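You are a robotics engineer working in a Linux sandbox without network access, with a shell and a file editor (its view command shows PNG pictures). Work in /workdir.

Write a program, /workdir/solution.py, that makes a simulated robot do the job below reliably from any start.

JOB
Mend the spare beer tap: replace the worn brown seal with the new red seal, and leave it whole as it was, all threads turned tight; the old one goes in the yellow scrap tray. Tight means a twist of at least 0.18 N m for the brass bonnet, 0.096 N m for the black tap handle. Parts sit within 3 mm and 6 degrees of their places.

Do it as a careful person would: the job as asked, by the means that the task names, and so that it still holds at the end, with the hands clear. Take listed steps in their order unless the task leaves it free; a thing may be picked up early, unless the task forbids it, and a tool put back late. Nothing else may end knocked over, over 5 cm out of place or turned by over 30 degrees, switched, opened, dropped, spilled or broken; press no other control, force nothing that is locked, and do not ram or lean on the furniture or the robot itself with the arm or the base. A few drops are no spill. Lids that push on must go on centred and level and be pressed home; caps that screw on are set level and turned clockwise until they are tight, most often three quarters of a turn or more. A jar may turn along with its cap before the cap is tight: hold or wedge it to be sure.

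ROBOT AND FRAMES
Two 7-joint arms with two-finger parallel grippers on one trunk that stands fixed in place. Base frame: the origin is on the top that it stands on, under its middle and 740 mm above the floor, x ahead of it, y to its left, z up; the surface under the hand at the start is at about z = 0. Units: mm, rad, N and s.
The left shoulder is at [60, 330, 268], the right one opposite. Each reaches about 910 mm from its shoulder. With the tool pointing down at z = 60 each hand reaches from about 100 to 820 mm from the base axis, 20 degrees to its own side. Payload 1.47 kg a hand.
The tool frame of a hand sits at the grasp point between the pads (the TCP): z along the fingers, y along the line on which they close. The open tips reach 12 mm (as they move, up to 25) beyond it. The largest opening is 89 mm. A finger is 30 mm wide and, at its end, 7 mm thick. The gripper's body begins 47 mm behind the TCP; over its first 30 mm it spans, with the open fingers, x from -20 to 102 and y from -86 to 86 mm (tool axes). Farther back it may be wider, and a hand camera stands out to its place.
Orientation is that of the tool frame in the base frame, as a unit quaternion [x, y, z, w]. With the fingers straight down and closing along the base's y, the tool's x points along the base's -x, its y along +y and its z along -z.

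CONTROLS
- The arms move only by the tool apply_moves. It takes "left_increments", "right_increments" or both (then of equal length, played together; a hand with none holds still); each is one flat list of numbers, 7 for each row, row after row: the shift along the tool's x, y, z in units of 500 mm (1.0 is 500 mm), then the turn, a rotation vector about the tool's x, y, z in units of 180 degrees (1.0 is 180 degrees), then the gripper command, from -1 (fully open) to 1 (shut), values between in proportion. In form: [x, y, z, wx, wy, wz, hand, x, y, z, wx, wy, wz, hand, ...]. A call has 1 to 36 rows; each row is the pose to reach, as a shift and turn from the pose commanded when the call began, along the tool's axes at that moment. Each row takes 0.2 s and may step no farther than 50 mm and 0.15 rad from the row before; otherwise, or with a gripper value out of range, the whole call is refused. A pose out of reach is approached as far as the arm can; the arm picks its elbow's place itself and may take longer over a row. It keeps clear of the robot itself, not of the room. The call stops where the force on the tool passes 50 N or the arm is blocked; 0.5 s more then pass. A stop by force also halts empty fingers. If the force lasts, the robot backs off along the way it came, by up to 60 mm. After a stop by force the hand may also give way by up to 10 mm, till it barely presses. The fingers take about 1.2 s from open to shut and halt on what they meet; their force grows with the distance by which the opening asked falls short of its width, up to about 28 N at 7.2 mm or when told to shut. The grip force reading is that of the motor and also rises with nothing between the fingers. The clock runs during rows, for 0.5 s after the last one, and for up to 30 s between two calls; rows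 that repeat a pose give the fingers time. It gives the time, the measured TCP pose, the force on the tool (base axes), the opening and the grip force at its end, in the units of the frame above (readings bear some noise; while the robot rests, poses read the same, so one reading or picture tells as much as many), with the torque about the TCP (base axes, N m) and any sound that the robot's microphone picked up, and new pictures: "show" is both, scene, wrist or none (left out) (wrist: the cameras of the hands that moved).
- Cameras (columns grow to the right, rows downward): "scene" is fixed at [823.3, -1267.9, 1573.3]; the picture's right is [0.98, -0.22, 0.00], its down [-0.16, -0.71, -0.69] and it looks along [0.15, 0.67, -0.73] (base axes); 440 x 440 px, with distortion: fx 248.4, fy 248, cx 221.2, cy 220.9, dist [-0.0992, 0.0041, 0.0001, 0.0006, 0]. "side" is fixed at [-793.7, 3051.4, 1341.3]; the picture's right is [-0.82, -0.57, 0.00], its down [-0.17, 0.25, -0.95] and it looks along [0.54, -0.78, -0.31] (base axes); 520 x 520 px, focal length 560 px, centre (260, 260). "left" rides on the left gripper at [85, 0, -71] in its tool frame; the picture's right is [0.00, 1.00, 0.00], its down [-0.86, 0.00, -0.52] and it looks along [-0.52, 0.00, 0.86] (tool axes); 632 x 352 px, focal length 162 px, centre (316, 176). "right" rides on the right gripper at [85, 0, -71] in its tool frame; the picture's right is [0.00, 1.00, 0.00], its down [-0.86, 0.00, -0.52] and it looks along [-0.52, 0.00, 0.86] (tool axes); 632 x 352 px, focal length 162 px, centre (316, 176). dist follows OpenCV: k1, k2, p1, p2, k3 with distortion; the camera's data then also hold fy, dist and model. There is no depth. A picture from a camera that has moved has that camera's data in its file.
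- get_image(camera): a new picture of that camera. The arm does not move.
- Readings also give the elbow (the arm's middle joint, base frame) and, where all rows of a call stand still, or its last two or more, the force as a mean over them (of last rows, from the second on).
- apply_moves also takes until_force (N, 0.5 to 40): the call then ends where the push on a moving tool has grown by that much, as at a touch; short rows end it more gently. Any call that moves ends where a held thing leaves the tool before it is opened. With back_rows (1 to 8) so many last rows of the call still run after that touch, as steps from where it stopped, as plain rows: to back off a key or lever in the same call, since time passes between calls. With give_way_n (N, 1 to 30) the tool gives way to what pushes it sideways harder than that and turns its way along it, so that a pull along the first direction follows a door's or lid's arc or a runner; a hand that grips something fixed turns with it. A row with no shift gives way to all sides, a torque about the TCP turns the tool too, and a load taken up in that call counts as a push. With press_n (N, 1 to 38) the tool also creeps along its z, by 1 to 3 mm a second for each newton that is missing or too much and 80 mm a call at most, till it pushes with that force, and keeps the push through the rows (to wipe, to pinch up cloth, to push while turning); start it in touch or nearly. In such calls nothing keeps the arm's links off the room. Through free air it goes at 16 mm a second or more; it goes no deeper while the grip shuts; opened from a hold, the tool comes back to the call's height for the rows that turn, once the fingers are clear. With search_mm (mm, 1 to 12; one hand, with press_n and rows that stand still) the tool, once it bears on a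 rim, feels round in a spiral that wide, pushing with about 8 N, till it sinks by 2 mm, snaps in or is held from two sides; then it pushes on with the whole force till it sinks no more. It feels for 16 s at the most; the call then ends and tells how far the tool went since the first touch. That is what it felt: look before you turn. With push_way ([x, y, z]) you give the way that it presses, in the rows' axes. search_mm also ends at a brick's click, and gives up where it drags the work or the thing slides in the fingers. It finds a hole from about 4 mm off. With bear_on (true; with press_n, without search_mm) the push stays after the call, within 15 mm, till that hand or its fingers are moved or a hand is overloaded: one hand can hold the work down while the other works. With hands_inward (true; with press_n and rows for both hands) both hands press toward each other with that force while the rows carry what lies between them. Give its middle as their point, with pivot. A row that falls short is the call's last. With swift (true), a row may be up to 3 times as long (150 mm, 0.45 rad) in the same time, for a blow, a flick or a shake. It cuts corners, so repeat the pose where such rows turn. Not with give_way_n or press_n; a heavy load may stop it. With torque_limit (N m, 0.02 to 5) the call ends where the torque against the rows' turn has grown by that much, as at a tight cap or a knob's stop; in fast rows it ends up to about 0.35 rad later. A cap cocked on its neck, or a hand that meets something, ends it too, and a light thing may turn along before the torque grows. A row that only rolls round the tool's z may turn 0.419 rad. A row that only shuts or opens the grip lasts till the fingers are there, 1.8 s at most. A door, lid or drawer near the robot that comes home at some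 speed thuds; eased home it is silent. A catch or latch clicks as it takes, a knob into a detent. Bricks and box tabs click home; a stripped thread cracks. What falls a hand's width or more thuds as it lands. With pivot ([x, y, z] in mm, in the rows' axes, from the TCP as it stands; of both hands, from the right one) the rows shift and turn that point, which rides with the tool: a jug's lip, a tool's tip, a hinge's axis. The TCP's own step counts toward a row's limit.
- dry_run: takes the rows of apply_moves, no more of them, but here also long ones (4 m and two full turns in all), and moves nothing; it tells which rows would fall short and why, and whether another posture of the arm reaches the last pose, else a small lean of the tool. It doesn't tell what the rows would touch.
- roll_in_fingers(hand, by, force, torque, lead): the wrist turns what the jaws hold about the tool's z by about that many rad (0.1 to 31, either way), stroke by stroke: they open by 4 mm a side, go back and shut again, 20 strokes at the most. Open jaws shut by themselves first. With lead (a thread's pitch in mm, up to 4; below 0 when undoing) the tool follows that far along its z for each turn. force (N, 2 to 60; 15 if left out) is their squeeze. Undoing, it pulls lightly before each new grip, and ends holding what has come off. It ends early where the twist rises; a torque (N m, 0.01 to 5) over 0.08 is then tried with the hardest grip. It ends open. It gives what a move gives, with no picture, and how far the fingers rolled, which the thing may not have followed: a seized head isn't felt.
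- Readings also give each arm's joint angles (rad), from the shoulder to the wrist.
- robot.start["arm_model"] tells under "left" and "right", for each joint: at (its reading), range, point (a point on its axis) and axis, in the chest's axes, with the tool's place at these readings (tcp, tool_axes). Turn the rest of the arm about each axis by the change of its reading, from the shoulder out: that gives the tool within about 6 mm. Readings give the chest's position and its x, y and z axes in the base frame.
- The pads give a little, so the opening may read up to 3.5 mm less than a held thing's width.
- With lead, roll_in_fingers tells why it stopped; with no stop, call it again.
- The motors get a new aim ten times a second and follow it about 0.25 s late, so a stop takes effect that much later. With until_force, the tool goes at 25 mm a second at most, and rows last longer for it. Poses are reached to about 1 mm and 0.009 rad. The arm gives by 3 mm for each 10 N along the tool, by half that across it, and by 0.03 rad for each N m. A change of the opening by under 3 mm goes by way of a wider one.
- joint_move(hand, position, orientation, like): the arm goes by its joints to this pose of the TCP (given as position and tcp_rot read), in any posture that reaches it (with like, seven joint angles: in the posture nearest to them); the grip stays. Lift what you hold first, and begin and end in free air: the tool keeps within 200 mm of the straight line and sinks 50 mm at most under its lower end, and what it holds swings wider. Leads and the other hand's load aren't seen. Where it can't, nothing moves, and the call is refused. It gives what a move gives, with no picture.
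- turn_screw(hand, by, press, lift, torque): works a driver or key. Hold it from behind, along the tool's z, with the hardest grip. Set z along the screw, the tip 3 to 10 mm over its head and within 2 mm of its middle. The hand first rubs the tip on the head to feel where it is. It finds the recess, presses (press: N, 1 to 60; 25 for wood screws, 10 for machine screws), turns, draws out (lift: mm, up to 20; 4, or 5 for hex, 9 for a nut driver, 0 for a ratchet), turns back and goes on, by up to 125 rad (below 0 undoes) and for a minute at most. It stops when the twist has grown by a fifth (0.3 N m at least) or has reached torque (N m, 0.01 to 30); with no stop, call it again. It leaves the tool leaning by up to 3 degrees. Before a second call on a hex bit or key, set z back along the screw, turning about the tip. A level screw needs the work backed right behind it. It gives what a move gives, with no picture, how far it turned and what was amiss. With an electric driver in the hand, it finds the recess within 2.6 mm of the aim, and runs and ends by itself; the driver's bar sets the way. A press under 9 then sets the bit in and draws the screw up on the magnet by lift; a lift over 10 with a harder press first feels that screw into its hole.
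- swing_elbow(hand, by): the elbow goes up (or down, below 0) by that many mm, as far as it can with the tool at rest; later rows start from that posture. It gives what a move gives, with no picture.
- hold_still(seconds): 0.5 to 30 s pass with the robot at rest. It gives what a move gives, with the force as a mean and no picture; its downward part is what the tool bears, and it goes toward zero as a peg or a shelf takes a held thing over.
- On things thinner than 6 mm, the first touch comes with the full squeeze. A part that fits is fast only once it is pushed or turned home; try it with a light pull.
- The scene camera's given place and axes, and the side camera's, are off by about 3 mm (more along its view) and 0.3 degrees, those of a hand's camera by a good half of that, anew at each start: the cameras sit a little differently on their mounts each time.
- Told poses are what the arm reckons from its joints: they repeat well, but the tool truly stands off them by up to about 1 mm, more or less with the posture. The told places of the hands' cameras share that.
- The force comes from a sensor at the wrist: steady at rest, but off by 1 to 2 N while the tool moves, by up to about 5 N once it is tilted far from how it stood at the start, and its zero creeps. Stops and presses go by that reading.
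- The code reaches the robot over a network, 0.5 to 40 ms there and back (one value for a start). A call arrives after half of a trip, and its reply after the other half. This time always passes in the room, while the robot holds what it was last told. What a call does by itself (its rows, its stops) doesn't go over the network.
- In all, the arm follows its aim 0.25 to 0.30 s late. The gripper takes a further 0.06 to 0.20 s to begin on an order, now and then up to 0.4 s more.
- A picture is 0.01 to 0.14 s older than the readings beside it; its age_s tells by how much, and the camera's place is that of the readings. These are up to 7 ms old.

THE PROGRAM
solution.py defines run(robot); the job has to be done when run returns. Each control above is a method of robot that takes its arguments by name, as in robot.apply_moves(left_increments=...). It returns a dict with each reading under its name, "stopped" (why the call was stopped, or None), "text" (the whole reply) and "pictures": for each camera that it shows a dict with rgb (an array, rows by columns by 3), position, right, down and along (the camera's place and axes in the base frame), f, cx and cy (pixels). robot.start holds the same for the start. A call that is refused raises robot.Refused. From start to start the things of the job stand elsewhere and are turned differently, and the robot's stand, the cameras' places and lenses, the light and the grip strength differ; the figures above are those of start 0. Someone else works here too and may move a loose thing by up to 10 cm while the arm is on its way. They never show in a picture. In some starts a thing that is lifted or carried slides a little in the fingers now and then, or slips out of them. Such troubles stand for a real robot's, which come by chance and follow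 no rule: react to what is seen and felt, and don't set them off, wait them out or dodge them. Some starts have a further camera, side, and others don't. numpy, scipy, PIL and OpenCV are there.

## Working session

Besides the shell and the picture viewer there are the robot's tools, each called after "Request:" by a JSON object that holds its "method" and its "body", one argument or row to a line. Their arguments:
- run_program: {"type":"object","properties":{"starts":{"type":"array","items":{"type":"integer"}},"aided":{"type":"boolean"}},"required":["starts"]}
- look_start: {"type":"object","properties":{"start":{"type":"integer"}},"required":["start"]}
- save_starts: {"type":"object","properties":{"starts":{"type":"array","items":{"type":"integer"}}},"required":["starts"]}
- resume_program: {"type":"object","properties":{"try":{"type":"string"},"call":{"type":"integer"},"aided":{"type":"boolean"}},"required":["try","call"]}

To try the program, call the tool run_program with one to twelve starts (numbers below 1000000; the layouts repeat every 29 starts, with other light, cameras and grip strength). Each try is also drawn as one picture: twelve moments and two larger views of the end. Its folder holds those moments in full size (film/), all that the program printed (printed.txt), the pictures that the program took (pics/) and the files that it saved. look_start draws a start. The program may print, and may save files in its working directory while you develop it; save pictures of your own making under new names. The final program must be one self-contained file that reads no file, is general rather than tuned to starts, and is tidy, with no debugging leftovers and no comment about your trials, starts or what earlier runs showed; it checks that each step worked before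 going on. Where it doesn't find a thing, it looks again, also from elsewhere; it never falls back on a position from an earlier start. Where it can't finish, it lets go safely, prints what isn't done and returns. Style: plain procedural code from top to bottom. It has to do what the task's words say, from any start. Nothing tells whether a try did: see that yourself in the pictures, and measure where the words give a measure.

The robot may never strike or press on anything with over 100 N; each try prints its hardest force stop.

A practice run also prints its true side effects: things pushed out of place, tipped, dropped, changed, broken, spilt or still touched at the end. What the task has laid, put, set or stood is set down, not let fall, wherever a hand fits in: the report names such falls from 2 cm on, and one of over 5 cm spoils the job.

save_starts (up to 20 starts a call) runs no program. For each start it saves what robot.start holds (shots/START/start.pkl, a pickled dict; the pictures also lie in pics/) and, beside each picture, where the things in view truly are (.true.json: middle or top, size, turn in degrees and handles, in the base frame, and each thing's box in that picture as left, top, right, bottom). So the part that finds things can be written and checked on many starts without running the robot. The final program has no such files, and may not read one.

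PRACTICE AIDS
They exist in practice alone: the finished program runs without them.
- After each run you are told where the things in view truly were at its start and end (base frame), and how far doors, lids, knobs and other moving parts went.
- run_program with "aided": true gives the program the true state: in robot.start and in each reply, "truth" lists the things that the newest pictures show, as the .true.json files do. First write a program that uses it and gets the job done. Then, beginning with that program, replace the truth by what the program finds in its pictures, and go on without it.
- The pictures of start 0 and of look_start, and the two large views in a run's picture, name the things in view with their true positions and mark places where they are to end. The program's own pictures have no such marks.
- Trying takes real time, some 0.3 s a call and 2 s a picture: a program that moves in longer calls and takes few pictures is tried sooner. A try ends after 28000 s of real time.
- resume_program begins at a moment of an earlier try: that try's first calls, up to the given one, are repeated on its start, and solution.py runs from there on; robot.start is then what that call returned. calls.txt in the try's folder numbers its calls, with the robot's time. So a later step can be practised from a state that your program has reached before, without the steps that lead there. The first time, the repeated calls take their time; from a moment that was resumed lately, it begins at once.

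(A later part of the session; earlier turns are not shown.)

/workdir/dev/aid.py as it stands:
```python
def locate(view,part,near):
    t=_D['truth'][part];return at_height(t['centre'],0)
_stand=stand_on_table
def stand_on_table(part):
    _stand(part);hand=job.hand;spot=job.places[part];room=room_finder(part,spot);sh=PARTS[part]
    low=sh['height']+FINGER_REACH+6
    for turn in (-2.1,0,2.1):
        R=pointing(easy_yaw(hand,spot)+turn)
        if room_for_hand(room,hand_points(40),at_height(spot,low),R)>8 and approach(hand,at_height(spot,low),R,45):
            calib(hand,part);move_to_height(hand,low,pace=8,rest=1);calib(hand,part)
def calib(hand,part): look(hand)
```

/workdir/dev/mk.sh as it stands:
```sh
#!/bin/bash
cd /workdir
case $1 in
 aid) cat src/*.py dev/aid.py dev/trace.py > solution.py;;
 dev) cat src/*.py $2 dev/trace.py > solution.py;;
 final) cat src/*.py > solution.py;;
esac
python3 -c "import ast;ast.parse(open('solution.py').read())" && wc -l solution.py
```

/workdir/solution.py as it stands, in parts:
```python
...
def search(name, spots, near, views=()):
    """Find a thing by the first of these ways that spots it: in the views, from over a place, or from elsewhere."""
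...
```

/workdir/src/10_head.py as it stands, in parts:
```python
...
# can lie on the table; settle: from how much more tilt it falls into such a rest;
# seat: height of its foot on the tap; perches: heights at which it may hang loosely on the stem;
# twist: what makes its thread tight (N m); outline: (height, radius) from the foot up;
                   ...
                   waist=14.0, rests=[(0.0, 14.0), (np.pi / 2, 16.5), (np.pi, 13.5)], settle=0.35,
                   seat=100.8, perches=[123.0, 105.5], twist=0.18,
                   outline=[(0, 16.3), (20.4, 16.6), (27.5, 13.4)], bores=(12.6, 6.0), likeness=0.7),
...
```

```bash
cd /workdir; sed -n 155,200p runs/041_start149/trace.txt | cut -c1-200; cat runs/041_start149/printed.txt | head -40; ls runs/041_start149
```

```text
151 282.9 r bonnet:regain_from_stem/lower_round/go_over_tap [280.2, -9.5, 199.4] e -0.0 -179.8 F [0.3, 0.0, -0.2] Mz 0.0 op 45.5 0.1  
152 286.0 r bonnet:regain_from_stem/lower_round [280.5, -9.8, 152.3] e -0.1 -179.8 F [-0.1, 0.1, -0.1] Mz -0.01 op 45.5 0.0  
153 287.4 r bonnet:regain_from_stem/shut_on/set_jaws [281.8, -9.7, 157.5] e 0.1 -179.9 F [-0.7, -4.6, 10.3] Mz 0.0 op 10.1 28.0  
154 288.9 r bonnet:regain_from_stem/release/set_jaws [281.8, -9.7, 157.6] e 0.1 -179.9 F [0.2, 0.3, 0.3] Mz 0.0 op 22.8 0.1  
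155 290.4 r bonnet:regain_from_stem/lower_round/withdraw [279.8, -9.6, 289.5] e 0.1 -180.0 F [0.1, 0.3, 0.2] Mz 0.0 op 22.8 0.1  
156 291.8 r bonnet:regain_from_stem/lower_round/set_jaws [279.9, -9.6, 289.5] e 0.1 -180.0 F [0.1, -0.2, -0.2] Mz 0.0 op 45.5 0.0  
157 293.5 r bonnet:travel/swing_to/joint_move [280.1, -9.4, 289.6] e 0.1 -124.5 F [0.6, -0.1, -0.4] Mz 0.0 op 45.5 0.2  
158 294.9 r bonnet:regain_from_stem/lower_round/go_over_tap [280.5, -9.7, 290.2] e 0.1 179.9 F [-0.3, 0.0, 0.3] Mz 0.0 op 45.5 0.1  
159 296.6 r bonnet:regain_from_stem/lower_round/go_over_tap [280.0, -10.1, 182.1] e 0.0 -179.9 F [0.2, 0.1, 0.5] Mz 0.0 op 45.5 0.0  
160 299.7 r bonnet:regain_from_stem/lower_round [280.3, -9.6, 134.9] e 0.0 -179.9 F [0.0, 0.0, 0.1] Mz 0.0 op 45.5 0.1  
161 301.1 r bonnet:regain_from_stem/shut_on/set_jaws [280.3, -9.7, 135.1] e -0.0 -179.9 F [0.3, -0.5, 0.6] Mz 0.01 op 33.6 28.1  
162 302.1 r bonnet:regain_from_stem/lift_off_stem/draw_out [280.3, -9.7, 135.0] e -0.1 -179.9 F [0.2, 0.5, -0.1] Mz 0.0 op 33.6 27.8 TOUCH 
163 303.1 r bonnet:regain_from_stem/lift_off_stem/draw_out [280.3, -9.8, 135.0] e 0.0 -179.9 F [0.3, 0.1, 0.0] Mz 0.0 op 33.6 27.7 TOUCH 
164 306.5 r bonnet:regain_from_stem/lift_off_stem/draw_out [280.5, -9.7, 189.9] e 0.1 -179.9 F [-0.1, 0.3, -1.5] Mz -0.01 op 33.6 27.8  
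165 308.2 r bonnet:travel/swing_to/withdraw [280.1, -9.7, 290.2] e 0.0 -179.9 F [0.2, 0.6, -0.9] Mz 0.0 op 33.6 28.2  
166 309.7 r bonnet:travel/swing_to/joint_move [300.0, -149.6, 289.5] e 0.1 120.1 F [0.3, 0.0, -0.7] Mz 0.0 op 33.2 27.8  
167 DRY bonnet:set_down/approach/in_reach every row is in reach
168 311.3 r bonnet:stand_on_table/set_down/approach [299.7, -149.7, 150.2] e 0.1 120.3 F [0.2, -0.4, -1.0] Mz 0.0 op 33.2 28.1  
169 312.2 r bonnet:stand_on_table/set_down/approach [300.0, -149.5, 140.4] e 0.0 120.3 F [0.5, -0.5, -1.0] Mz 0.0 op 33.2 27.9  
170 314.7 r bonnet:stand_on_table/set_down/approach [300.0, -149.4, 95.6] e 0.0 120.3 F [0.0, -0.2, -1.0] Mz -0.01 op 33.2 28.3  
171 PIC r bonnet:stand_on_table/set_down/look true [300.0, -149.0, 79.0] yaw -82.0 tilt 0 in tool [-0.4 -0.2 16.6]
172 317.3 r bonnet:stand_on_table/set_down [300.5, -149.5, 50.4] e 0.0 120.3 F [0.0, -0.4, -0.6] Mz 0.01 op 33.2 27.9  
173 321.5 r bonnet:stand_on_table/set_down/lower_load [300.2, -149.3, 30.2] e 0.0 120.3 F [-0.3, -0.1, 0.5] Mz 0.01 op 33.2 27.4 TOUCH 
174 322.7 r bonnet:set_down/release/set_jaws [300.2, -149.3, 30.1] e 0.0 120.3 F [-0.2, 0.3, 0.0] Mz 0.01 op 46.5 0.1  
175 324.4 r bonnet:stand_on_table/set_down [299.8, -149.8, 85.5] e 0.0 120.3 F [0.1, 0.1, -0.2] Mz -0.01 op 46.5 0.0  
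176 PIC r bonnet:stand_on_table/check_standing/look true [300.0, -149.0, 14.0] yaw -82.0 tilt 0 in tool [-0.6 -0.4 71.5]
   SPOT bonnet (array([ 300.1 , -148.95,   13.5 ]), array([0., 0., 1.])) true ([300.0, -149.0, 14.0], 0)
177 326.2 r None:free_hands/withdraw [300.1, -149.7, 141.1] e 0.0 120.3 F [0.4, 0.1, -0.4] Mz -0.01 op 46.5 0.2  
178 327.7 r None:free_hands/withdraw [299.5, -149.9, 290.4] e 0.1 120.3 F [-0.4, 0.1, 0.4] Mz -0.01 op 46.5 0.0  
179 328.6 r washer:take_off/lower_round/set_jaws [299.5, -149.9, 290.4] e 0.1 120.3 F [0.1, 0.1, -0.4] Mz -0.01 op 35.7 0.1  
180 331.2 r washer:travel/swing_to/joint_move [280.4, -9.4, 289.6] e -0.1 -124.5 F [0.1, 0.1, -0.4] Mz -0.01 op 35.7 0.1  
181 332.6 r washer:take_off/lower_round/go_over_tap [279.9, -9.4, 289.3] e -0.1 179.8 F [-0.4, 0.2, -0.2] Mz -0.01 op 35.7 0.0  
182 334.3 r washer:take_off/lower_round/go_over_tap [279.7, -9.4, 174.0] e -0.1 -179.9 F [-0.6, 0.0, -0.1] Mz 0.0 op 35.3 0.1  
183 336.6 r washer:take_off/lower_round [280.3, -9.7, 141.9] e -0.2 -180.0 F [-0.1, 0.1, -0.3] Mz 0.0 op 35.7 0.0  
184 338.3 r washer:grip_anew/shut_on/set_jaws [280.3, -9.7, 141.9] e -0.2 -180.0 F [-0.1, 0.3, -0.1] Mz 0.0 op 22.4 28.0  
185 341.1 r washer:take_off/lift_off_stem/draw_out [279.8, -9.7, 185.3] e -0.1 -180.0 F [0.0, 0.0, 0.0] Mz 0.01 op 22.4 27.7  
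186 342.8 r washer:travel/swing_to/withdraw [280.6, -9.8, 289.5] e -0.2 -180.0 F [0.2, -0.2, -0.2] Mz -0.01 op 22.4 27.7  
187 344.6 r washer:travel/swing_to/joint_move [280.4, 151.0, 289.5] e 0.2 -120.1 F [-0.3, -0.1, -0.3] Mz -0.01 op 22.4 28.1  
188 DRY washer:set_down/approach/in_reach every row is in reach
189 346.2 r washer:stand_on_table/set_down/approach [280.1, 150.6, 150.1] e 0.3 -120.2 F [0.2, 0.4, 0.5] Mz 0.0 op 22.4 27.4  
190 347.5 r washer:stand_on_table/set_down/approach [280.3, 150.4, 130.4] e 0.1 -120.1 F [0.1, 0.2, -0.1] Mz -0.01 op 22.4 27.8  
191 350.1 r washer:stand_on_table/set_down/approach [279.9, 150.9, 85.0] e 0.1 -120.2 F [0.0, -0.1, -0.1] Mz -0.01 op 22.4 27.7  
192 PIC r washer:stand_on_table/set_down/look true [280.0, 150.0, 63.0] yaw -30.0 tilt 0 in tool [-0.7  0.6 22. ]
193 352.6 r washer:stand_on_table/set_down [280.5, 150.3, 40.2] e 0.2 -120.2 F [0.1, -0.3, 0.0] Mz 0.0 op 22.4 27.8  
194 355.9 r washer:stand_on_table/set_down/lower_load [280.5, 150.7, 25.9] e 0.1 -120.2 F [0.0, -0.1, 0.9] Mz -0.01 op 22.4 27.5 TOUCH 
195 357.0 r washer:set_down/release/set_jaws [280.5, 150.6, 25.8] e 0.1 -120.2 F [-0.1, 0.3, 0.5] Mz -0.01 op 35.3 0.0  
Trying again: the bonnet slipped out of the fingers.
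Trying again: stopped in row 1 (right hand): the force on the tool passed its limit at 50 N (the readings are from after the stop); the commanded pose is now the measured one.
Trying again: the bonnet slipped out of the fingers.
The bonnet is tight: it bore 0.37 N m.
The handle is tight: it bore 0.22 N m.
The tap is mended.
calls.txt
film
film.png
pics
printed.txt
solution.py
trace.txt
views.pkl
```

```bash
cd /workdir; python3 - <<'E'
import re
p='src/10_head.py'
s=open(p).read()
s=s.replace("perches=[123.0, 105.5]","perches=[129.0, 105.5]")
s=s.replace("perches: heights at which it may hang loosely on the stem;","perches: heights at which to feel for it if it is loose on the stem;")
open(p,'w').write(s)
E
grep -n perches src/10_head.py; cat src/30_see.py src/35_fit.py
```

```text
46:# seat: height of its foot on the tap; perches: heights at which to feel for it if it is loose on the stem;
55:                   seat=138.0, perches=[142.5], twist=0.096,
60:                   seat=100.8, perches=[129.0, 105.5], twist=0.18,
62:    "washer": dict(RING, seat=116.0, perches=[138.0, 127.0, 116.0]),
63:    "worn seal": dict(RING, seat=108.0, perches=[138.0, 123.0, 108.0]),
64:    "new seal": dict(RING, seat=108.0, perches=[138.0, 123.0, 108.0]),
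# ---------------------------------------------------------------- pictures

def project(view, points):
    """Column and row of base-frame points; far outside the picture for points behind the camera."""
    local = (np.asarray(points, float) - view.position) @ view.axes.T
    depth = local[..., 2:]
    return np.where(depth > 1, view.centre + view.focal * local[..., :2] / np.maximum(depth, 1), -1e4)


def on_plane(view, pixels, height):
    """Where the rays through these pixels meet a level plane."""
    flat = (np.asarray(pixels, float) - view.centre) / view.focal
    rays = flat @ view.axes[:2] + view.axes[2]
    return view.position + rays * (height - view.position[2]) / np.minimum(rays[..., 2:], -1e-3)


def marked(mask, pixels):
    """The mask's value at these pixels; False outside the picture."""
    columns, rows = np.moveaxis(np.rint(pixels).astype(int), -1, 0)
    inside = (columns >= 0) & (columns < mask.shape[1]) & (rows >= 0) & (rows < mask.shape[0])
    return inside & mask[np.where(inside, rows, 0), np.where(inside, columns, 0)]


def gripper_boxes(width):
    """The gripper at this opening as boxes in the tool frame: fingers, knuckles and body."""
    half = width / 2
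    reach = FINGER_REACH - 13 * (width / FULL_OPENING) ** 3
    boxes = []
    for side in (1, -1):
        boxes += [((-15, 15), (side * half, side * (half + 7)), (reach - 15, reach)),
                  ((-15, 15), (side * half, side * (half + 13)), (reach - 36, reach - 15)),
                  ((-17, 17), (side * half, side * (half + 27)), (reach - 52, reach - 36)),
                  ((-19, 19), (side * min(half, 20), side * (half + 42)), (-47, reach - 52))]
    return boxes + [((-20, 20), (-half - 48, half + 48), (-77, -47)), ((-38, 38), (-66, 66), (-150, -77))]


def load_points():
    """Points round the carried part, in the tool frame."""
    load = job.load
    circle = Rotation.align_vectors([load.upward], [UP])[0].apply(compass(12))
    return np.concatenate([[load.foot], *(load.foot + height * load.upward + radius * circle
                                          for height, radius in PARTS[load.part]["outline"])])


def unhidden(view, hand):
    """Mask of the pixels that the hand's own gripper and its load leave free."""
    position, rotation = measured(hand)
    mask = np.ones(view.rgb.shape[:2], np.uint8)
    solids = [np.array(np.meshgrid(*box), float).reshape(3, -1).T for box in gripper_boxes(opening(hand))[:-1]]
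    for corners in solids + ([load_points()] if job.load and job.load.hand == hand else []):
        pixels = project(view, position + rotation.apply(corners))
        cv2.fillConvexPoly(mask, cv2.convexHull(pixels.astype(np.int32)), 0)
    mask[int(project(view, position + rotation.apply([38, 0, -52]))[1]):] = 0
    return ndimage.binary_erosion(mask, iterations=2, border_value=1)


def make_view(hand, picture):
    """A hand camera's picture, with its colours reckoned against those of the table top.

    light is the log of the brightness; red and blue are those channels' logs over the green one's.
    grain is the direction of the edges, as a vector at twice their angle.
    """
    view = SimpleNamespace(rgb=picture["rgb"], tool=measured(hand), masks={})
    view.axes = np.array([picture["right"], picture["down"], picture["along"]], float)
    view.position = np.array(picture["position"], float) + view.tool[1].apply(job.camera_shifts[hand])
    view.focal = np.array([picture["f"], picture.get("fy", picture["f"])])
    view.centre = np.array([picture["cx"], picture["cy"]]) - 0.5
    if picture.get("dist") is not None:
        lens = np.array([[view.focal[0], 0, view.centre[0]], [0, view.focal[1], view.centre[1]], [0, 0, 1]])
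        view.rgb = cv2.undistort(view.rgb, lens, np.array(picture["dist"], float))
    view.free = unhidden(view, hand)

    view.tones = cv2.GaussianBlur(view.rgb.astype(np.float32), (0, 0), 0.6)
    logs = np.log(view.tones + 8)
    slopes = (cv2.Scharr(logs, -1, 1, 0) + 1j * cv2.Scharr(logs, -1, 0, 1)) / 32
    grain = -(slopes ** 2).sum(axis=2) / ((np.abs(slopes) ** 2).sum(axis=2) + 0.08 ** 2)
    view.grain = np.dstack([grain.real, grain.imag]).astype(np.float32)

    colours = np.dstack([logs[..., 1], logs[..., 0] - logs[..., 1], logs[..., 2] - logs[..., 1]])
    grid = np.mgrid[100:460:6, -300:300:6, 0:1].reshape(3, -1).T + [0, view.position[1], 0]
    pixels = project(view, grid)
    columns, rows = np.rint(pixels[marked(view.free, pixels)]).astype(int).T
    samples = colours[rows, columns]
    if hand in job.table_colours:
        samples = samples[np.abs(samples - job.table_colours[hand])[:, 1:].max(axis=1) < 0.1]
    if len(samples) > 100:
        job.table_colours[hand] = np.median(samples, axis=0)
    table_colour = job.table_colours.get(hand, np.median(colours[view.free], axis=0))
    view.light, view.red, view.blue = np.moveaxis(colours - table_colour, -1, 0)
    return view


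def look(hand):
    return make_view(hand, job.robot.get_image(camera=hand)["pictures"][hand])


def coloured_like(view, thing):
    """Mask of the pixels that have this thing's colour."""
    if thing in view.masks:
        return view.masks[thing]
    light, red, blue = view.light, view.red, view.blue
    if thing == "table":
        mask = (light > -0.75) & (red > -0.08) & (red < 0.07) & (np.abs(blue) < 0.14)
    elif thing == "tray":
        mask = (blue < -0.4) & (red < 0.06) & (red > -0.15)
    elif thing == "peg board":
        mask = (light > -0.9) & (red > 0.06) & (red < 0.22) & (np.abs(blue) < 0.14)
    elif thing == "black":
        mask = (light < -0.7) & (red < 0.06) & (blue > -0.03)
    elif thing == "handle":
        mask = (light < -0.55 + np.maximum(blue, 0)) & (red < 0.09) & (blue > -0.14)
    elif thing == "bonnet":
        mask = (blue < -0.16) & (red > -0.15 * blue - 0.03) & (red < 0.45)
        glints_and_hollows = (light > 0.25) | (light < -0.9) & (red > 0.1)
        mask |= glints_and_hollows & ndimage.binary_dilation(ndimage.binary_opening(mask), iterations=3)
    elif thing == "washer":
        mask = (light > -0.55) & (blue - red > 0.27) & (red < -0.05)
    elif thing == "worn seal":
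        mask = (light < -0.55) & (red > -0.05) & (red < 0.33) & (blue > -0.3)
        mask &= ndimage.binary_dilation(mask & (red > 0) & (blue + red > 0.11), iterations=4)
    else:
        mask = (red > 0.3) & (blue > -0.1)
        sheen = (red > 0.15) & (red + blue > 0.48)
        mask |= sheen & ndimage.binary_dilation(mask & (red > 0.6), iterations=8)
    return view.masks.setdefault(thing, mask & view.free)


# ---------------------------------------------------------------- fitting a part's shape to a picture

def visible_edges(part, pose, eye, streaks=0):
    """The curves that a part shows to an eye.

    Its outline comes first, then so many streaks along its wall, then the rim of its nearer end and its holes.
    """
    shape = PARTS[part]
    heights, radii = np.array(shape["outline"], float).T
    far_bore, bore = shape["bores"]
    if (eye - pose.foot) @ pose.upward < 0:
        pose = Pose(pose.foot + heights[-1] * pose.upward, -pose.upward)
        heights, radii, bore, far_bore = heights[-1] - heights[::-1], radii[::-1], far_bore, bore
    top = heights[-1]
    level = (eye - pose.foot) @ pose.upward
    toward = eye - pose.foot - level * pose.upward
    distance = np.linalg.norm(toward)
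    slopes = np.diff(radii) / np.diff(heights)
    grazing = np.arccos(np.clip((radii[:-1] + slopes * (level - heights[:-1])) / distance, -1, 1))
    angles = np.r_[np.pi * (level < heights[0]), grazing.repeat(2), np.pi * (level > top)]
    outermost = (np.r_[angles[1:], 1] > 0) & (np.r_[0, 0, angles[1:-1]] < np.pi) | (level <= top)
    half = np.c_[heights.repeat(2), radii.repeat(2), angles][outermost]
    paths = [np.r_[half[::-1] * [1, 1, -1], half]]
    barrel = np.diff(heights).argmax()
    for angle in np.linspace(-0.6, 0.6, streaks) * grazing[barrel] if grazing[barrel] > 0.5 else []:
        paths.append(np.c_[heights[barrel:barrel + 2] + [1.5, -1.5], radii[barrel:barrel + 2], [angle] * 2])
    if bore and level > top:
        paths += [np.array([(top, radii[-1], -grazing[-1]), (top, radii[-1], grazing[-1])]),
                  np.array([(top, bore, -np.pi), (top, bore, np.pi)])]
        offset = top * distance / level
        hidden = np.arccos(np.clip((bore ** 2 - far_bore ** 2 - offset ** 2) / (2 * far_bore * offset), -1, 1))
        if far_bore <= bore and hidden < np.pi:
            paths.append(np.array([(0, far_bore, hidden), (0, far_bore, 2 * np.pi - hidden)]))
    frame = np.array([toward / distance, np.cross(pose.upward, toward) / distance, pose.upward])
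    curves = []
    for path in paths:
        steps = np.diff(path, axis=0)
        along = np.r_[0, np.cumsum(np.hypot(steps[:, 0], steps[:, 1]) + path[1:, 1] * np.abs(steps[:, 2]))]
        stations = np.linspace(0, along[-1], int(along[-1]) + 2)
        height, radius, angle = (np.interp(stations, along, values) for values in path.T)
        curves.append(pose.foot + np.c_[radius * np.cos(angle), radius * np.sin(angle), height] @ frame)
    return curves


def either_side(view, curves, shifts, gap):
    """For each shift of the curves, the pixels that lie so far inside and outside them, where they are in sight."""
    points = np.concatenate(curves)
    normals = np.concatenate([np.gradient(project(view, curve), axis=0)[:, ::-1] * [1, -1] for curve in curves])
    normals /= np.linalg.norm(normals, axis=1, keepdims=True) + 1e-9
    shown = marked(view.free, project(view, points))
    pixels = project(view, points[shown] + shifts[:, None])
    return pixels + gap * normals[shown], pixels - gap * normals[shown]


def colour_match(view, part, pose, shifts):
    """For each shift of a part, the share of its outline that has the part's colour inside and another outside."""
    outline = visible_edges(part, pose, view.position)[0]
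    depth = max((pose.foot - view.position) @ view.axes[2], 50)
    gap = max(0.1 * PARTS[part]["width"] * view.focal[0] / depth, 1.4)
    inside, outside = either_side(view, [outline], shifts, gap)
    mask = coloured_like(view, part)
    return (marked(mask, inside) & ~marked(mask, outside)).sum(axis=1) / max(inside.shape[1], 0.8 * len(outline))


def edge_match(view, part, pose, shifts):
    """For each shift of a part, how sharply the picture changes across the part's edges."""
    sides = either_side(view, visible_edges(part, pose, view.position), shifts, 0.7)
    if not sides[0].size:
        return np.zeros(len(shifts))
    inside, outside = (cv2.remap(view.tones, pixels.astype(np.float32), None, cv2.INTER_CUBIC,
                                 borderMode=cv2.BORDER_REPLICATE) for pixels in sides)
    return np.sqrt(np.linalg.norm(inside - outside, axis=-1)).mean(axis=1)


def grain_match(view, part, pose, shifts):
    """For each shift of a part, the length in pixels over which its edges and streaks run with the picture's grain."""
    curves = visible_edges(part, pose, view.position, streaks=5)
    points = np.concatenate(curves)
    steps = np.concatenate([np.gradient(project(view, curve), axis=0) @ [1, 1j] for curve in curves])
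    wanted = steps ** 2 / (np.abs(steps) + 1e-9) * marked(view.free, project(view, points))
    wanted[len(curves[0]):] *= 0.4
    grain = cv2.remap(view.grain, project(view, points + shifts[:, None]).astype(np.float32), None, cv2.INTER_LINEAR)
    return grain[..., 0] @ wanted.real + grain[..., 1] @ wanted.imag


def best_fit(match, view, part, pose, span, steps):
    """Slide a part about on its level, within span and in ever finer steps. Returns the best match and its pose."""
    for step in steps:
        ticks = np.arange(-span, span + step / 2, step)
        shifts = np.array(np.meshgrid(ticks, ticks, [0.0])).reshape(3, -1).T
        scores = match(view, part, pose, shifts)
        pose, span = Pose(pose.foot + shifts[scores == scores.max()].mean(axis=0), pose.upward), step
    return scores.max(), pose
```

```bash
cd /workdir; cat src/40_map.py src/50_find.py
```

```text
# ---------------------------------------------------------------- room to move

def map_cells():
    return np.stack(np.meshgrid(MAP_X, MAP_Y, indexing="ij"), axis=-1)


def cell_of(points):
    return (np.clip(np.rint((points[..., 0] - MAP_X[0]) / CELL).astype(int), 0, len(MAP_X) - 1),
            np.clip(np.rint((points[..., 1] - MAP_Y[0]) / CELL).astype(int), 0, len(MAP_Y) - 1))


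def add_to_map(view):
    """Lower the map of heights wherever this view sees past a point to the table or to something known to be low."""
    cells = map_cells()
    near = apart(cells, view.position) < 1.4 * view.position[2]
    for level in MAP_LEVELS[MAP_LEVELS < view.position[2] - 60]:
        lower = np.any([coloured_like(view, thing) for thing, top in LOW_THINGS.items() if top <= level], axis=0)
        open_cells = near & (job.heights > level)
        pixels = project(view, np.c_[cells[open_cells], np.full(open_cells.sum(), level)])
        job.heights[open_cells] = np.where(marked(ndimage.median_filter(lower, 3), pixels), level, job.heights[open_cells])


def tray_depth(points):
    """How far points lie within the tray's rim, as seen from above; below 0 outside it."""
    across = np.abs((points[..., :2] - job.tray.middle[:2]) @ job.tray.axes.T)
    return (np.array(TRAY_SIZE[:2]) / 2 - across).min(axis=-1)


def plate_depth(points):
    """How far points lie within the edge of the tap's foot plate; below 0 outside it."""
    axes = np.array([job.to_column, job.to_column[::-1] * [-1, 1]])
    return 45 - np.abs((points[..., :2] - job.axis - 65 * job.to_column) @ axes.T).max(axis=-1)


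def floor_under(place):
    return TRAY_FLOOR if tray_depth(place) > 0 else PLATE_TOP if plate_depth(place) > 0 else 0.0


def rods(skip):
    """The tap, the tray's walls and the loose parts, but for one, as rods: (one end, other end, radius)."""
    def point(back, height):
        return at_height(job.axis + back * job.to_column, height)

    found = [(point(65, 0), point(65, 100), 24), (point(38, 87), point(45, 87), 21),     # column and flange
             (point(45, 87), point(-20, 87), 13), (point(0, 97), point(0, 112), 18),    # body
             (point(-25, 85), point(-42, 68), 8), (point(-42, 68), point(-47, 36), 7),  # spout
             (point(0, 112), point(0, STEM_TOP), 6)]
    if "handle" in job.on_tap:
        found.append((point(0, STEM_TOP), point(0, 226), 15))
    corners = job.tray.middle[:2] + np.array([(1, 1), (1, -1), (-1, -1), (-1, 1)]) * TRAY_SIZE[:2] / 2 @ job.tray.axes
    found += [(at_height(corners[side - 1], height), at_height(corners[side], height), 4)
              for side in range(4) for height in (8, 22)]
    for part, (foot, upward) in job.places.items():
        if part != skip:
            radius = PARTS[part]["width"] / 2 + (12 if part == "handle" else 2)
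            found.append((foot - 4 * upward, foot + (PARTS[part]["height"] - 8) * upward, radius))
    return found


def footprint(part):
    """Mask of the map's cells that a loose part hides."""
    return apart(map_cells(), waist_of(part, job.places[part])) < PARTS[part]["width"] / 2 + 10


def room_finder(part):
    """A function that tells how much room there is round points, with this part left out."""
    cells = map_cells()
    ceiling = np.where(plate_depth(cells) > -13, MAP_LEVELS[1], TALLEST)
    ceiling[(apart(cells, job.axis - 15 * job.to_column) < 45) | (tray_depth(cells) > -8)] = 0
    heights = np.where(plate_depth(cells) > 0, MAP_LEVELS[1], np.minimum(job.heights, ceiling))
    if part in job.places:
        heights[footprint(part)] = 0
    distances = np.array([ndimage.distance_transform_edt(heights <= level) - ndimage.distance_transform_edt(heights > level)
                          for level in MAP_LEVELS])
    distances = CELL * (distances - np.sign(distances) / 2)
    obstacles = rods(part)

    def room(points):
        level = np.maximum(np.searchsorted(MAP_LEVELS, points[..., 2], "right") - 1, 0)
        least = np.where(points[..., 2] > TALLEST, 1e3, distances[(level, *cell_of(points))])
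        for start, end, radius in obstacles:
            share = np.clip((points - start) @ (end - start) / ((end - start) @ (end - start)), 0, 1)
            nearest = start + share[..., None] * (end - start)
            least = np.minimum(least, np.linalg.norm(points - nearest, axis=-1) - radius)
        return least

    return room


def hand_points(width):
    """Points all through the gripper, the gap between its fingers, its camera and the wrist, in the tool frame."""
    boxes = gripper_boxes(width) + [((-15, 15), (-width / 2, width / 2), (-10, FINGER_REACH)),
                                    ((20, 70), (-42, 42), (-115, -47)), ((70, 104), (-42, 42), (-115, -66)),
                                    ((-48, 48), (-48, 48), (-290, -150))]
    clouds = []
    for box in boxes:
        spacing = 7 if box[2][1] > -20 else 17
        ticks = [np.linspace(low, high, int(abs(high - low) / spacing) + 2) for low, high in box]
        clouds.append(np.array(np.meshgrid(*ticks)).reshape(3, -1).T)
    return np.concatenate(clouds)


def room_for_hand(room, cloud, position, rotation):
    """The least room round the hand at a pose and on its way there."""
    points, entry = rotation.apply(cloud), lead_in(position, rotation)
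    return min(room(points + station).min() for station in [*np.linspace(position, entry, 4), entry + 40 * UP])


def waist_of(part, pose):
    return pose.foot + PARTS[part]["waist"] * pose.upward


def tip_drop(rotation):
    """How far the lowest corner of the finger tips lies under the TCP."""
    across, _, fingers = rotation.as_matrix().T
    return 15 * abs(across[2]) - FINGER_REACH * fingers[2]


def resting_pose(part, place, rest, direction):
    """The pose of a part that rests with its waist over a place, tilted toward a level direction."""
    tilt, height = rest
    upward = Rotation.from_euler("ZY", [heading(direction), tilt]).apply(UP)
    return Pose(place + height * UP - PARTS[part]["waist"] * upward, upward)


def best_rest(part, upward):
    """The most upright rest into which a part with this axis in the tool frame can be put, and the lean for that."""
    shape = PARTS[part]
    standing = np.arctan2(-upward[0], -upward[2])
    choices = []
    for rest in shape["rests"]:
        exact = min(wrapped(standing + rest[0]), wrapped(standing - rest[0]), key=abs)
        lean = np.clip(np.clip(exact, *EASY_LEANS), exact - shape["settle"], exact + shape["settle"])
        choices.append((max(0, min(LEANS) - lean - 0.05, lean - max(LEANS) - 0.03), rest, lean))
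    return min(choices)[1:]


def grip_position(part, pose, rotation):
    """Where the TCP must be to grip a part. A leaning hand takes a flat ring with the lower corner of its pads."""
    shape = PARTS[part]
    across, _, fingers = rotation.as_matrix().T
    waist, upright = waist_of(part, pose), pose.upward[2] > 0.5
    pinch = (FINGER_REACH - 4) * fingers
    if upright and shape["height"] < 10:
        pinch = pinch - 10 * np.sign(round(across[2], 1)) * across
    tips = floor_under(waist) + (shape["grip"] - FINGER_REACH if upright else TIP_CLEARANCE)
    return at_height(waist - pinch, tips + tip_drop(rotation))


def grips(part, pose):
    """(rank, position, rotation) of the grips on a part. The rank begins with the tilt at which it can be put down."""
    for yaw in YAWS if abs(pose.upward[2]) > 0.5 else heading(pose.upward) + np.array([0, np.pi]):
        for lean in LEANS:
            rotation = pointing(yaw, lean)
            rest, next_lean = best_rest(part, rotation.inv().apply(pose.upward))
            yield (rest[0], round(max(abs(lean), abs(next_lean)), 2)), grip_position(part, pose, rotation), rotation


def way_back(rotation):
    """The level way along which a leaning hand draws a ring into the open."""
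    back = at_height(rotation.apply(-UP), 0)
    return 45 * back / np.linalg.norm(back)


def wall_grips(part):
    """(rank, position, rotation) that put a finger's lower corner over a flat ring's hole, with a free way back."""
    foot, room, cloud = job.places[part].foot, room_finder(part), hand_points(WALL_JAWS)
    for yaw, lean, side in product(YAWS, [lean for lean in LEANS if abs(lean) > 0.5], (1, -1)):
        rotation = pointing(yaw, lean)
        corner = [15 * np.sign(lean), side * (WALL_JAWS + 7) / 2, FINGER_REACH]
        position, way = foot + (RING["height"] + 1) * UP - rotation.apply(corner), way_back(rotation)
        track = np.linspace(foot + way / 3, foot + way, 5) + RING["height"] * UP
        if room(track).min() > 8 and room(position + way + rotation.apply(cloud)).min() > 0:
            yield 0, position, rotation


def mishaps_at(position, rotation):
    """How often something has gone wrong with a hand in about this pose."""
    return sum(apart(position, where) < 80 and (rotation * turn.inv()).magnitude() < 0.3 for where, turn in job.mishaps)


def ways_to_reach(part, hands, choices, least_room, jaws=None):
    """Those ranked poses for handling a part that have room and reach, as (hand, position, rotation), the best first."""
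    room, cloud = room_finder(part), hand_points(jaws or PARTS[part]["width"] + FINGER_ROOM)
    if job.load:
        cloud = np.r_[cloud, load_points()]
    doubtful = []
    for _, group in groupby(sorted(choices, key=first), first):
        ways = [(room_for_hand(room, cloud, position, rotation), position, rotation) for _, position, rotation in group]
        for hand in hands:
            easy = pointing(easy_yaw(hand, ways[0][1])).inv()
            for spare, position, rotation in sorted(ways, key=lambda way: 2 * (easy * way[2]).magnitude() - min(way[0], 25)):
                if spare > least_room and has_posture_for(hand, position, rotation):
                    if spare > AMPLE_ROOM and not mishaps_at(position, rotation):
                        yield hand, position, rotation
                    else:
                        doubtful.append(((mishaps_at(position, rotation), -spare), hand, position, rotation))
    for way in sorted(doubtful, key=first):
        yield way[1:]


def ways_to_set_down(place, least_room):
    """(position, rotation, pose of the part) for putting the carried part down, so that it can be righted if need be."""
    load = job.load
    rest, lean = best_rest(load.part, load.upward)
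    choices = []
    for yaw, tilt in product(YAWS, (0, 0.35, -0.35) if tray_depth(place) > 0 else [0]):
        rotation = pointing(yaw, lean + tilt)
        position = place + rest[1] * UP - rotation.apply(waist_of(load.part, load))
        choices.append((abs(tilt), at_height(position, max(position[2], place[2] + tip_drop(rotation))), rotation))
    for _, position, rotation in list(ways_to_reach(load.part, [load.hand], choices, least_room)):
        pose = resting_pose(load.part, place, rest, rotation.apply(load.upward))
        righting = (grip for grip in grips(load.part, pose) if grip[0][0] < rest[0])
        if rest[0] == 0 or any(ways_to_reach(load.part, HANDS, righting, 2 * AMPLE_ROOM)):
            yield position, rotation, pose


def free_spots(part, hands):
    """Bare places near the tap where these hands can stand a part, the best first."""
    room = room_finder(part)
    offsets = np.mgrid[-240:241:20, -300:301:20, 0:1].reshape(3, -1).T
    spots = at_height(job.axis, 0) + offsets
    merit = (np.minimum(room(spots + UP), 55) + 0.6 * np.minimum(room(spots + 80 * UP), 120)
             - 0.1 * apart(spots, job.axis) - 0.3 * np.maximum(220 - spots[:, 0], 0)
             - 0.4 * np.maximum(300 - apart(spots, shoulder(other(job.hand))), 0))
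    if part == "handle":
        for place in [job.tray.middle, *(pose.foot for pose in job.places.values())]:
            merit += 0.5 * np.minimum(apart(spots, place), 170)
        for share in (0.2, 0.4, 0.6, 0.8):
            merit -= 4 * np.maximum(35 - room(at_height(job.axis, 200) + share * offsets), 0)
    merit[(room(spots + UP) < 30) | (tray_depth(spots) > -30)] = -np.inf
    while merit.max() > -np.inf:
        spot = spots[merit.argmax()]
        merit[merit.argmax()] = -np.inf
        if all(has_posture_for(hand, spot + shift + RING["grip"] * UP, pointing(easy_yaw(hand, spot)))
               for hand in hands for shift in ([20, 20, 0], [20, -20, 0], [-20, 20, 0], [-20, -20, 0])):
            merit[apart(spots, spot) < 45] = -np.inf
            yield spot


# ---------------------------------------------------------------- finding things

def spot_tap(views, around, span, step):
    """The place where the views best show a slim black handle over a brass bonnet, and how well (up to 1)."""
    ticks = [np.arange(-reach, reach + step, step) for reach in span]
    places = np.array(np.meshgrid(*ticks, [0.0])).reshape(3, -1).T + at_height(around, 0)
    total, seen = np.zeros(len(places)), np.zeros(len(places))
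    for view in views:
        black, brass = coloured_like(view, "black"), coloured_like(view, "bonnet")
        brass = ndimage.binary_closing(brass, iterations=2)
        toward = at_height(view.position, 0) - places
        toward /= np.linalg.norm(toward, axis=1, keepdims=True) + 1e-9
        beside = np.cross(toward, UP)

        def share(mask, offsets):
            return np.mean([marked(mask, project(view, places + front * toward + side * beside + height * UP))
                            for front, side, height in offsets], axis=0)

        handle = [(0, side, height) for side in (-9, 0, 9) for height in (195, 210, 225)] + [(-7, 0, 230)]
        air = [(0, side, height) for side in (-22, 22) for height in (210, 228)] + [(-22, 0, 238)]
        bonnet = [(14, 0, 108), (14, 0, 118), (10, 10, 114), (10, -10, 114), (2, 14, 114), (2, -14, 114)]
        visible = share(view.free, handle + bonnet) > 0.9
        total += visible * (0.6 * share(black, handle) + 0.4 * share(brass, bonnet) - 0.4 * share(black, air))
        seen += visible
    score = total / np.maximum(seen, 2)
    return places[score >= score.max() - 0.03].mean(axis=0)[:2] if step < 2 else places[score.argmax(), :2], score.max()


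def spot_column(views):
    """The direction from the tap's stem to its dark column."""
    ways = compass(180)
    tops = at_height(job.axis, 108) + 65 * ways[:, None] + 17 * ways[None, ::15]
    score = sum(marked(coloured_like(view, "black"), project(view, tops)).mean(axis=1) for view in views)
    way = ways[score > 0.9 * score.max()].mean(axis=0)[:2]
    return way / np.linalg.norm(way)


def look_round(hand, place):
    """Views from high over a place, with the hand turned to several sides."""
    return [look(hand) for turn in (-2.3, -0.8, 0.8, 2.3)
            if travel(hand, at_height(place, 310), pointing(easy_yaw(hand, place) + turn))]


def lookouts(near):
    """(hand, place) from which to search the table, the nearest to this place first."""
    places = [np.array([x, y]) for x in (220.0, 400.0) for y in np.arange(-600.0, 601.0, 200.0)]
    return [(nearer_hand(place), place) for place in sorted(places, key=lambda place: apart(place, near))]


def strain(hand, place):
    """How far a place lies outside the ring in which a hand works with ease."""
    distance = apart(place, shoulder(hand))
    return max(0, 265 - distance, distance - 570) + 0.03 * abs(distance - 430)


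def nearer_hand(place):
    return min(HANDS, key=lambda hand: strain(hand, place) + 6 * (hand in job.aside))


def find_tap():
    """Find the tap and map the table round it. Returns the views taken."""
    views = [make_view(hand, job.reading["pictures"][hand]) if hand in job.reading["pictures"] else look(hand)
             for hand in HANDS]
    elsewhere = lookouts((measured("left")[0] + measured("right")[0]) / 2)
    while True:
        guess, score = spot_tap(views, (350, 0), (250, 750), 5)
        if score > 0.25:
            job.hand = nearer_hand(guess)
            close = look_round(job.hand, guess)
            views += close
            job.axis, score = spot_tap(close, guess, (45, 45), 1)
            if score > 0.6:
                break
        if not elsewhere:
            raise Unfinished("the tap was not found")
        views += look_round(*elsewhere.pop(0))
    job.to_column = spot_column(close)
    for view in views:
        add_to_map(view)
    return views[::-1]


def spot_tray(views):
    """The middle of the yellow tray's floor and the directions of its sides, if a view shows the whole tray."""
    found = [(16, None)]
    for view in views:
        mask = ndimage.binary_closing(ndimage.binary_opening(coloured_like(view, "tray")), iterations=2)
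        in_sight = ndimage.binary_erosion(view.free, iterations=4)
        for outline in cv2.findContours(mask.astype(np.uint8), cv2.RETR_EXTERNAL, cv2.CHAIN_APPROX_NONE)[0]:
            rim = on_plane(view, outline[:, 0], TRAY_SIZE[2] - 4)[:, :2].astype(np.float32)
            if cv2.contourArea(rim) > 0.55 * TRAY_SIZE[0] * TRAY_SIZE[1] and marked(in_sight, outline).all():
                middle, sides, angle = cv2.minAreaRect(rim)
                turn = Rotation.from_euler("z", angle + 90 * (sides[1] > sides[0]), degrees=True)
                tray = SimpleNamespace(middle=at_height(middle, TRAY_FLOOR), axes=turn.as_matrix()[:2, :2].T)
                found.append((np.abs(np.sort(sides)[::-1] - TRAY_SIZE[:2]).max(), tray))
    return min(found, key=first)[1]


def ground_share(view, place, radii, *grounds):
    """The share of circles round a place that is coloured like one of these grounds, of what is in sight."""
    pixels = project(view, np.concatenate([place + radius * compass(36) for radius in radii]))
    bare = np.any([marked(coloured_like(view, ground), pixels) for ground in grounds], axis=0)
    return (bare.sum() + 1) / (marked(view.free, pixels).sum() + 1)


def stances(view, part, pixel, room=None):
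    """The poses in which a part may rest with its waist at a pixel: upright and, if it fell, in its other rests.

    With room, those are left out that lie in or behind something that was there before.
    """
    for tilt, height in PARTS[part]["rests"][:None if part in job.dropped else 1]:
        floor = floor_under(on_plane(view, pixel, height))
        place = at_height(on_plane(view, pixel, floor + height), floor)
        sight = np.linspace(on_plane(view, pixel, floor + max(height, 10)), view.position, 80)
        if room is None or room(np.r_[sight, [place + 10 * UP]]).min() > 2:
            for direction in compass(48 if np.sin(tilt) > 0.5 else 1):
                yield resting_pose(part, place, (tilt, height), direction)


def patches(view, part):
    """The pixels over the table that lie amid a patch of a part's colour and roughly its width."""
    mask = ndimage.binary_fill_holes(coloured_like(view, part))
    inset = cv2.GaussianBlur(cv2.distanceTransform(mask.astype(np.uint8), cv2.DIST_L2, 5), (0, 0), 1)
    peaks = (inset > 1) & (inset == ndimage.maximum_filter(inset, 9))
    pixels = np.argwhere(peaks)[:, ::-1]
    places = on_plane(view, pixels, PARTS[part]["width"] / 2)
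    sizes = 2 * inset[peaks] * ((places - view.position) @ view.axes[2]) / view.focal[0] / PARTS[part]["width"]
    return pixels[(sizes > 0.3) & (sizes < 2) & (places[:, 0] > 30) & (places[:, 0] < 680)
                  & (apart(places, view.position) < 1.4 * view.position[2])]


def spot_part(views, part, wary=True):
    """The pose in which the views best show a part on the table, or None. Its last known place is favoured.

    When wary, a part that has been handled is looked for only where the table was bare before.
    """
    last = waist_of(part, job.places[part])
    room = room_finder(part) if wary and part != "new seal" else None
    found = []
    for view in views:
        choices = [stances(view, part, pixel, room) for pixel in patches(view, part)]
        if part not in job.missing and marked(view.free, project(view, last)):
            choices.append(stances(view, part, project(view, last)))
        for poses in choices:
            fits = [best_fit(colour_match, view, part, pose, 12, (2, 0.7)) for pose in poses]
            if not fits:
                continue
            score, pose = max(fits, key=first)
            place = at_height(waist_of(part, pose), 0)
            ground = ground_share(view, place, (28, 40), "table", "tray")
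            if score > PARTS[part]["likeness"] and ground > 0.2 and not (wary and is_decoy(part, place)):
                merit = score + 0.2 * ground - 0.1 * np.log1p(apart(place, last) / 50) - 0.08 * misses_at(part, place)
                found.append((merit, view, place, [pose for share, pose in fits if share > score - 0.25]))
    if not found:
        return None
    _, view, place, poses = max(found, key=first)
    job.sightings[part] = list(views) + (job.sightings.get(part, [])[:8] if apart(place, last) < 8 else [])
    pose = poses[0]
    if part in job.dropped:
        pose = best_fit(grain_match, view, part, max(poses, key=lambda pose: support(part, pose)), 7.5, (1.5, 0.5))[1]
    return best_fit(edge_match, view, part, pose, 3.5, (0.5, 0.1))[1]


def support(part, pose):
    """How well the views taken since a part last moved bear out this pose."""
    return sum(best_fit(grain_match, view, part, pose, 7.5, (1.5, 0.5))[0] for view in job.sightings[part])


def misses_at(part, place):
    """How often a hand has come to this place for a part in vain."""
    return sum(name == part and apart(where, place) < 25 for name, where in job.misses)


def is_decoy(part, place):
    """Whether what looks like a missing part at this place is likely something else, such as the pale foot plate."""
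    return part in job.missing and (misses_at(part, place) in (3, 7) or part == "washer" and plate_depth(place) > 0)


def search(name, spots, near, views=()):
    """Find a thing by the first of these ways that spots it: in the views, from over a place, or from elsewhere."""
    for spot in spots:
        found = spot(views)
        for hand, place in [(job.hand, near), *lookouts(near)[:10]]:
            if found is None:
                found = spot(look_round(hand, place))
        if found is not None:
            return found
    raise Unfinished(f"the {name} was not found")


def find_tray(near, views=()):
    job.tray = search("scrap tray", [spot_tray], near, views)


def find_part(part, views=()):
    spots = [partial(spot_part, part=part, wary=wary) for wary in (True, False)]
    job.places[part] = search(part, spots, job.places[part].foot, views)
    job.missing.discard(part)


def survey():
    """Find the tap, the tray and the new seal, and choose the hand that reaches them best."""
    views = find_tap()
    find_tray(job.axis, views)
    job.places["new seal"] = Pose(at_height(job.axis, 0), UP)
    find_part("new seal", views)
    job.heights[footprint("new seal")] = 0
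    places = [job.axis] * 3 + [job.tray.middle, job.places["new seal"].foot]
    job.hand = job.tray_hand = min(HANDS, key=lambda hand: sum(strain(hand, place) for place in places))
```

```bash
cd /workdir; dev/mk.sh final; python3 -m pyflakes solution.py 2>&1 | head; python3 - <<'E'
import ast,re,collections
s=open('/workdir/solution.py').read()
t=ast.parse(s)
names=[n.name for n in t.body if isinstance(n,(ast.FunctionDef,ast.ClassDef))]+[x.id for n in t.body if isinstance(n,ast.Assign) for x in n.targets if isinstance(x,ast.Name)]
for n in names:
    if len(re.findall(r'\b'+n+r'\b',s))<2: print('unused',n)
attrs=collections.Counter(re.findall(r'job\.(\w+)',s))
print([a for a,c in attrs.items() if c<2])
print(max(len(l) for l in s.splitlines()))
print([l for l in s.splitlines() if re.search(r'truth|open\(|pickle|debug|TODO|start \d',l)])
E
cp solution.py dev/solution_v042.py; rm -rf dev/src_v042; cp -r src dev/src_v042
```

```text
1559 solution.py
python3.13: No module named pyflakes
[]
125
['def draw_into_open(part):', '        draw_into_open(part)']
```

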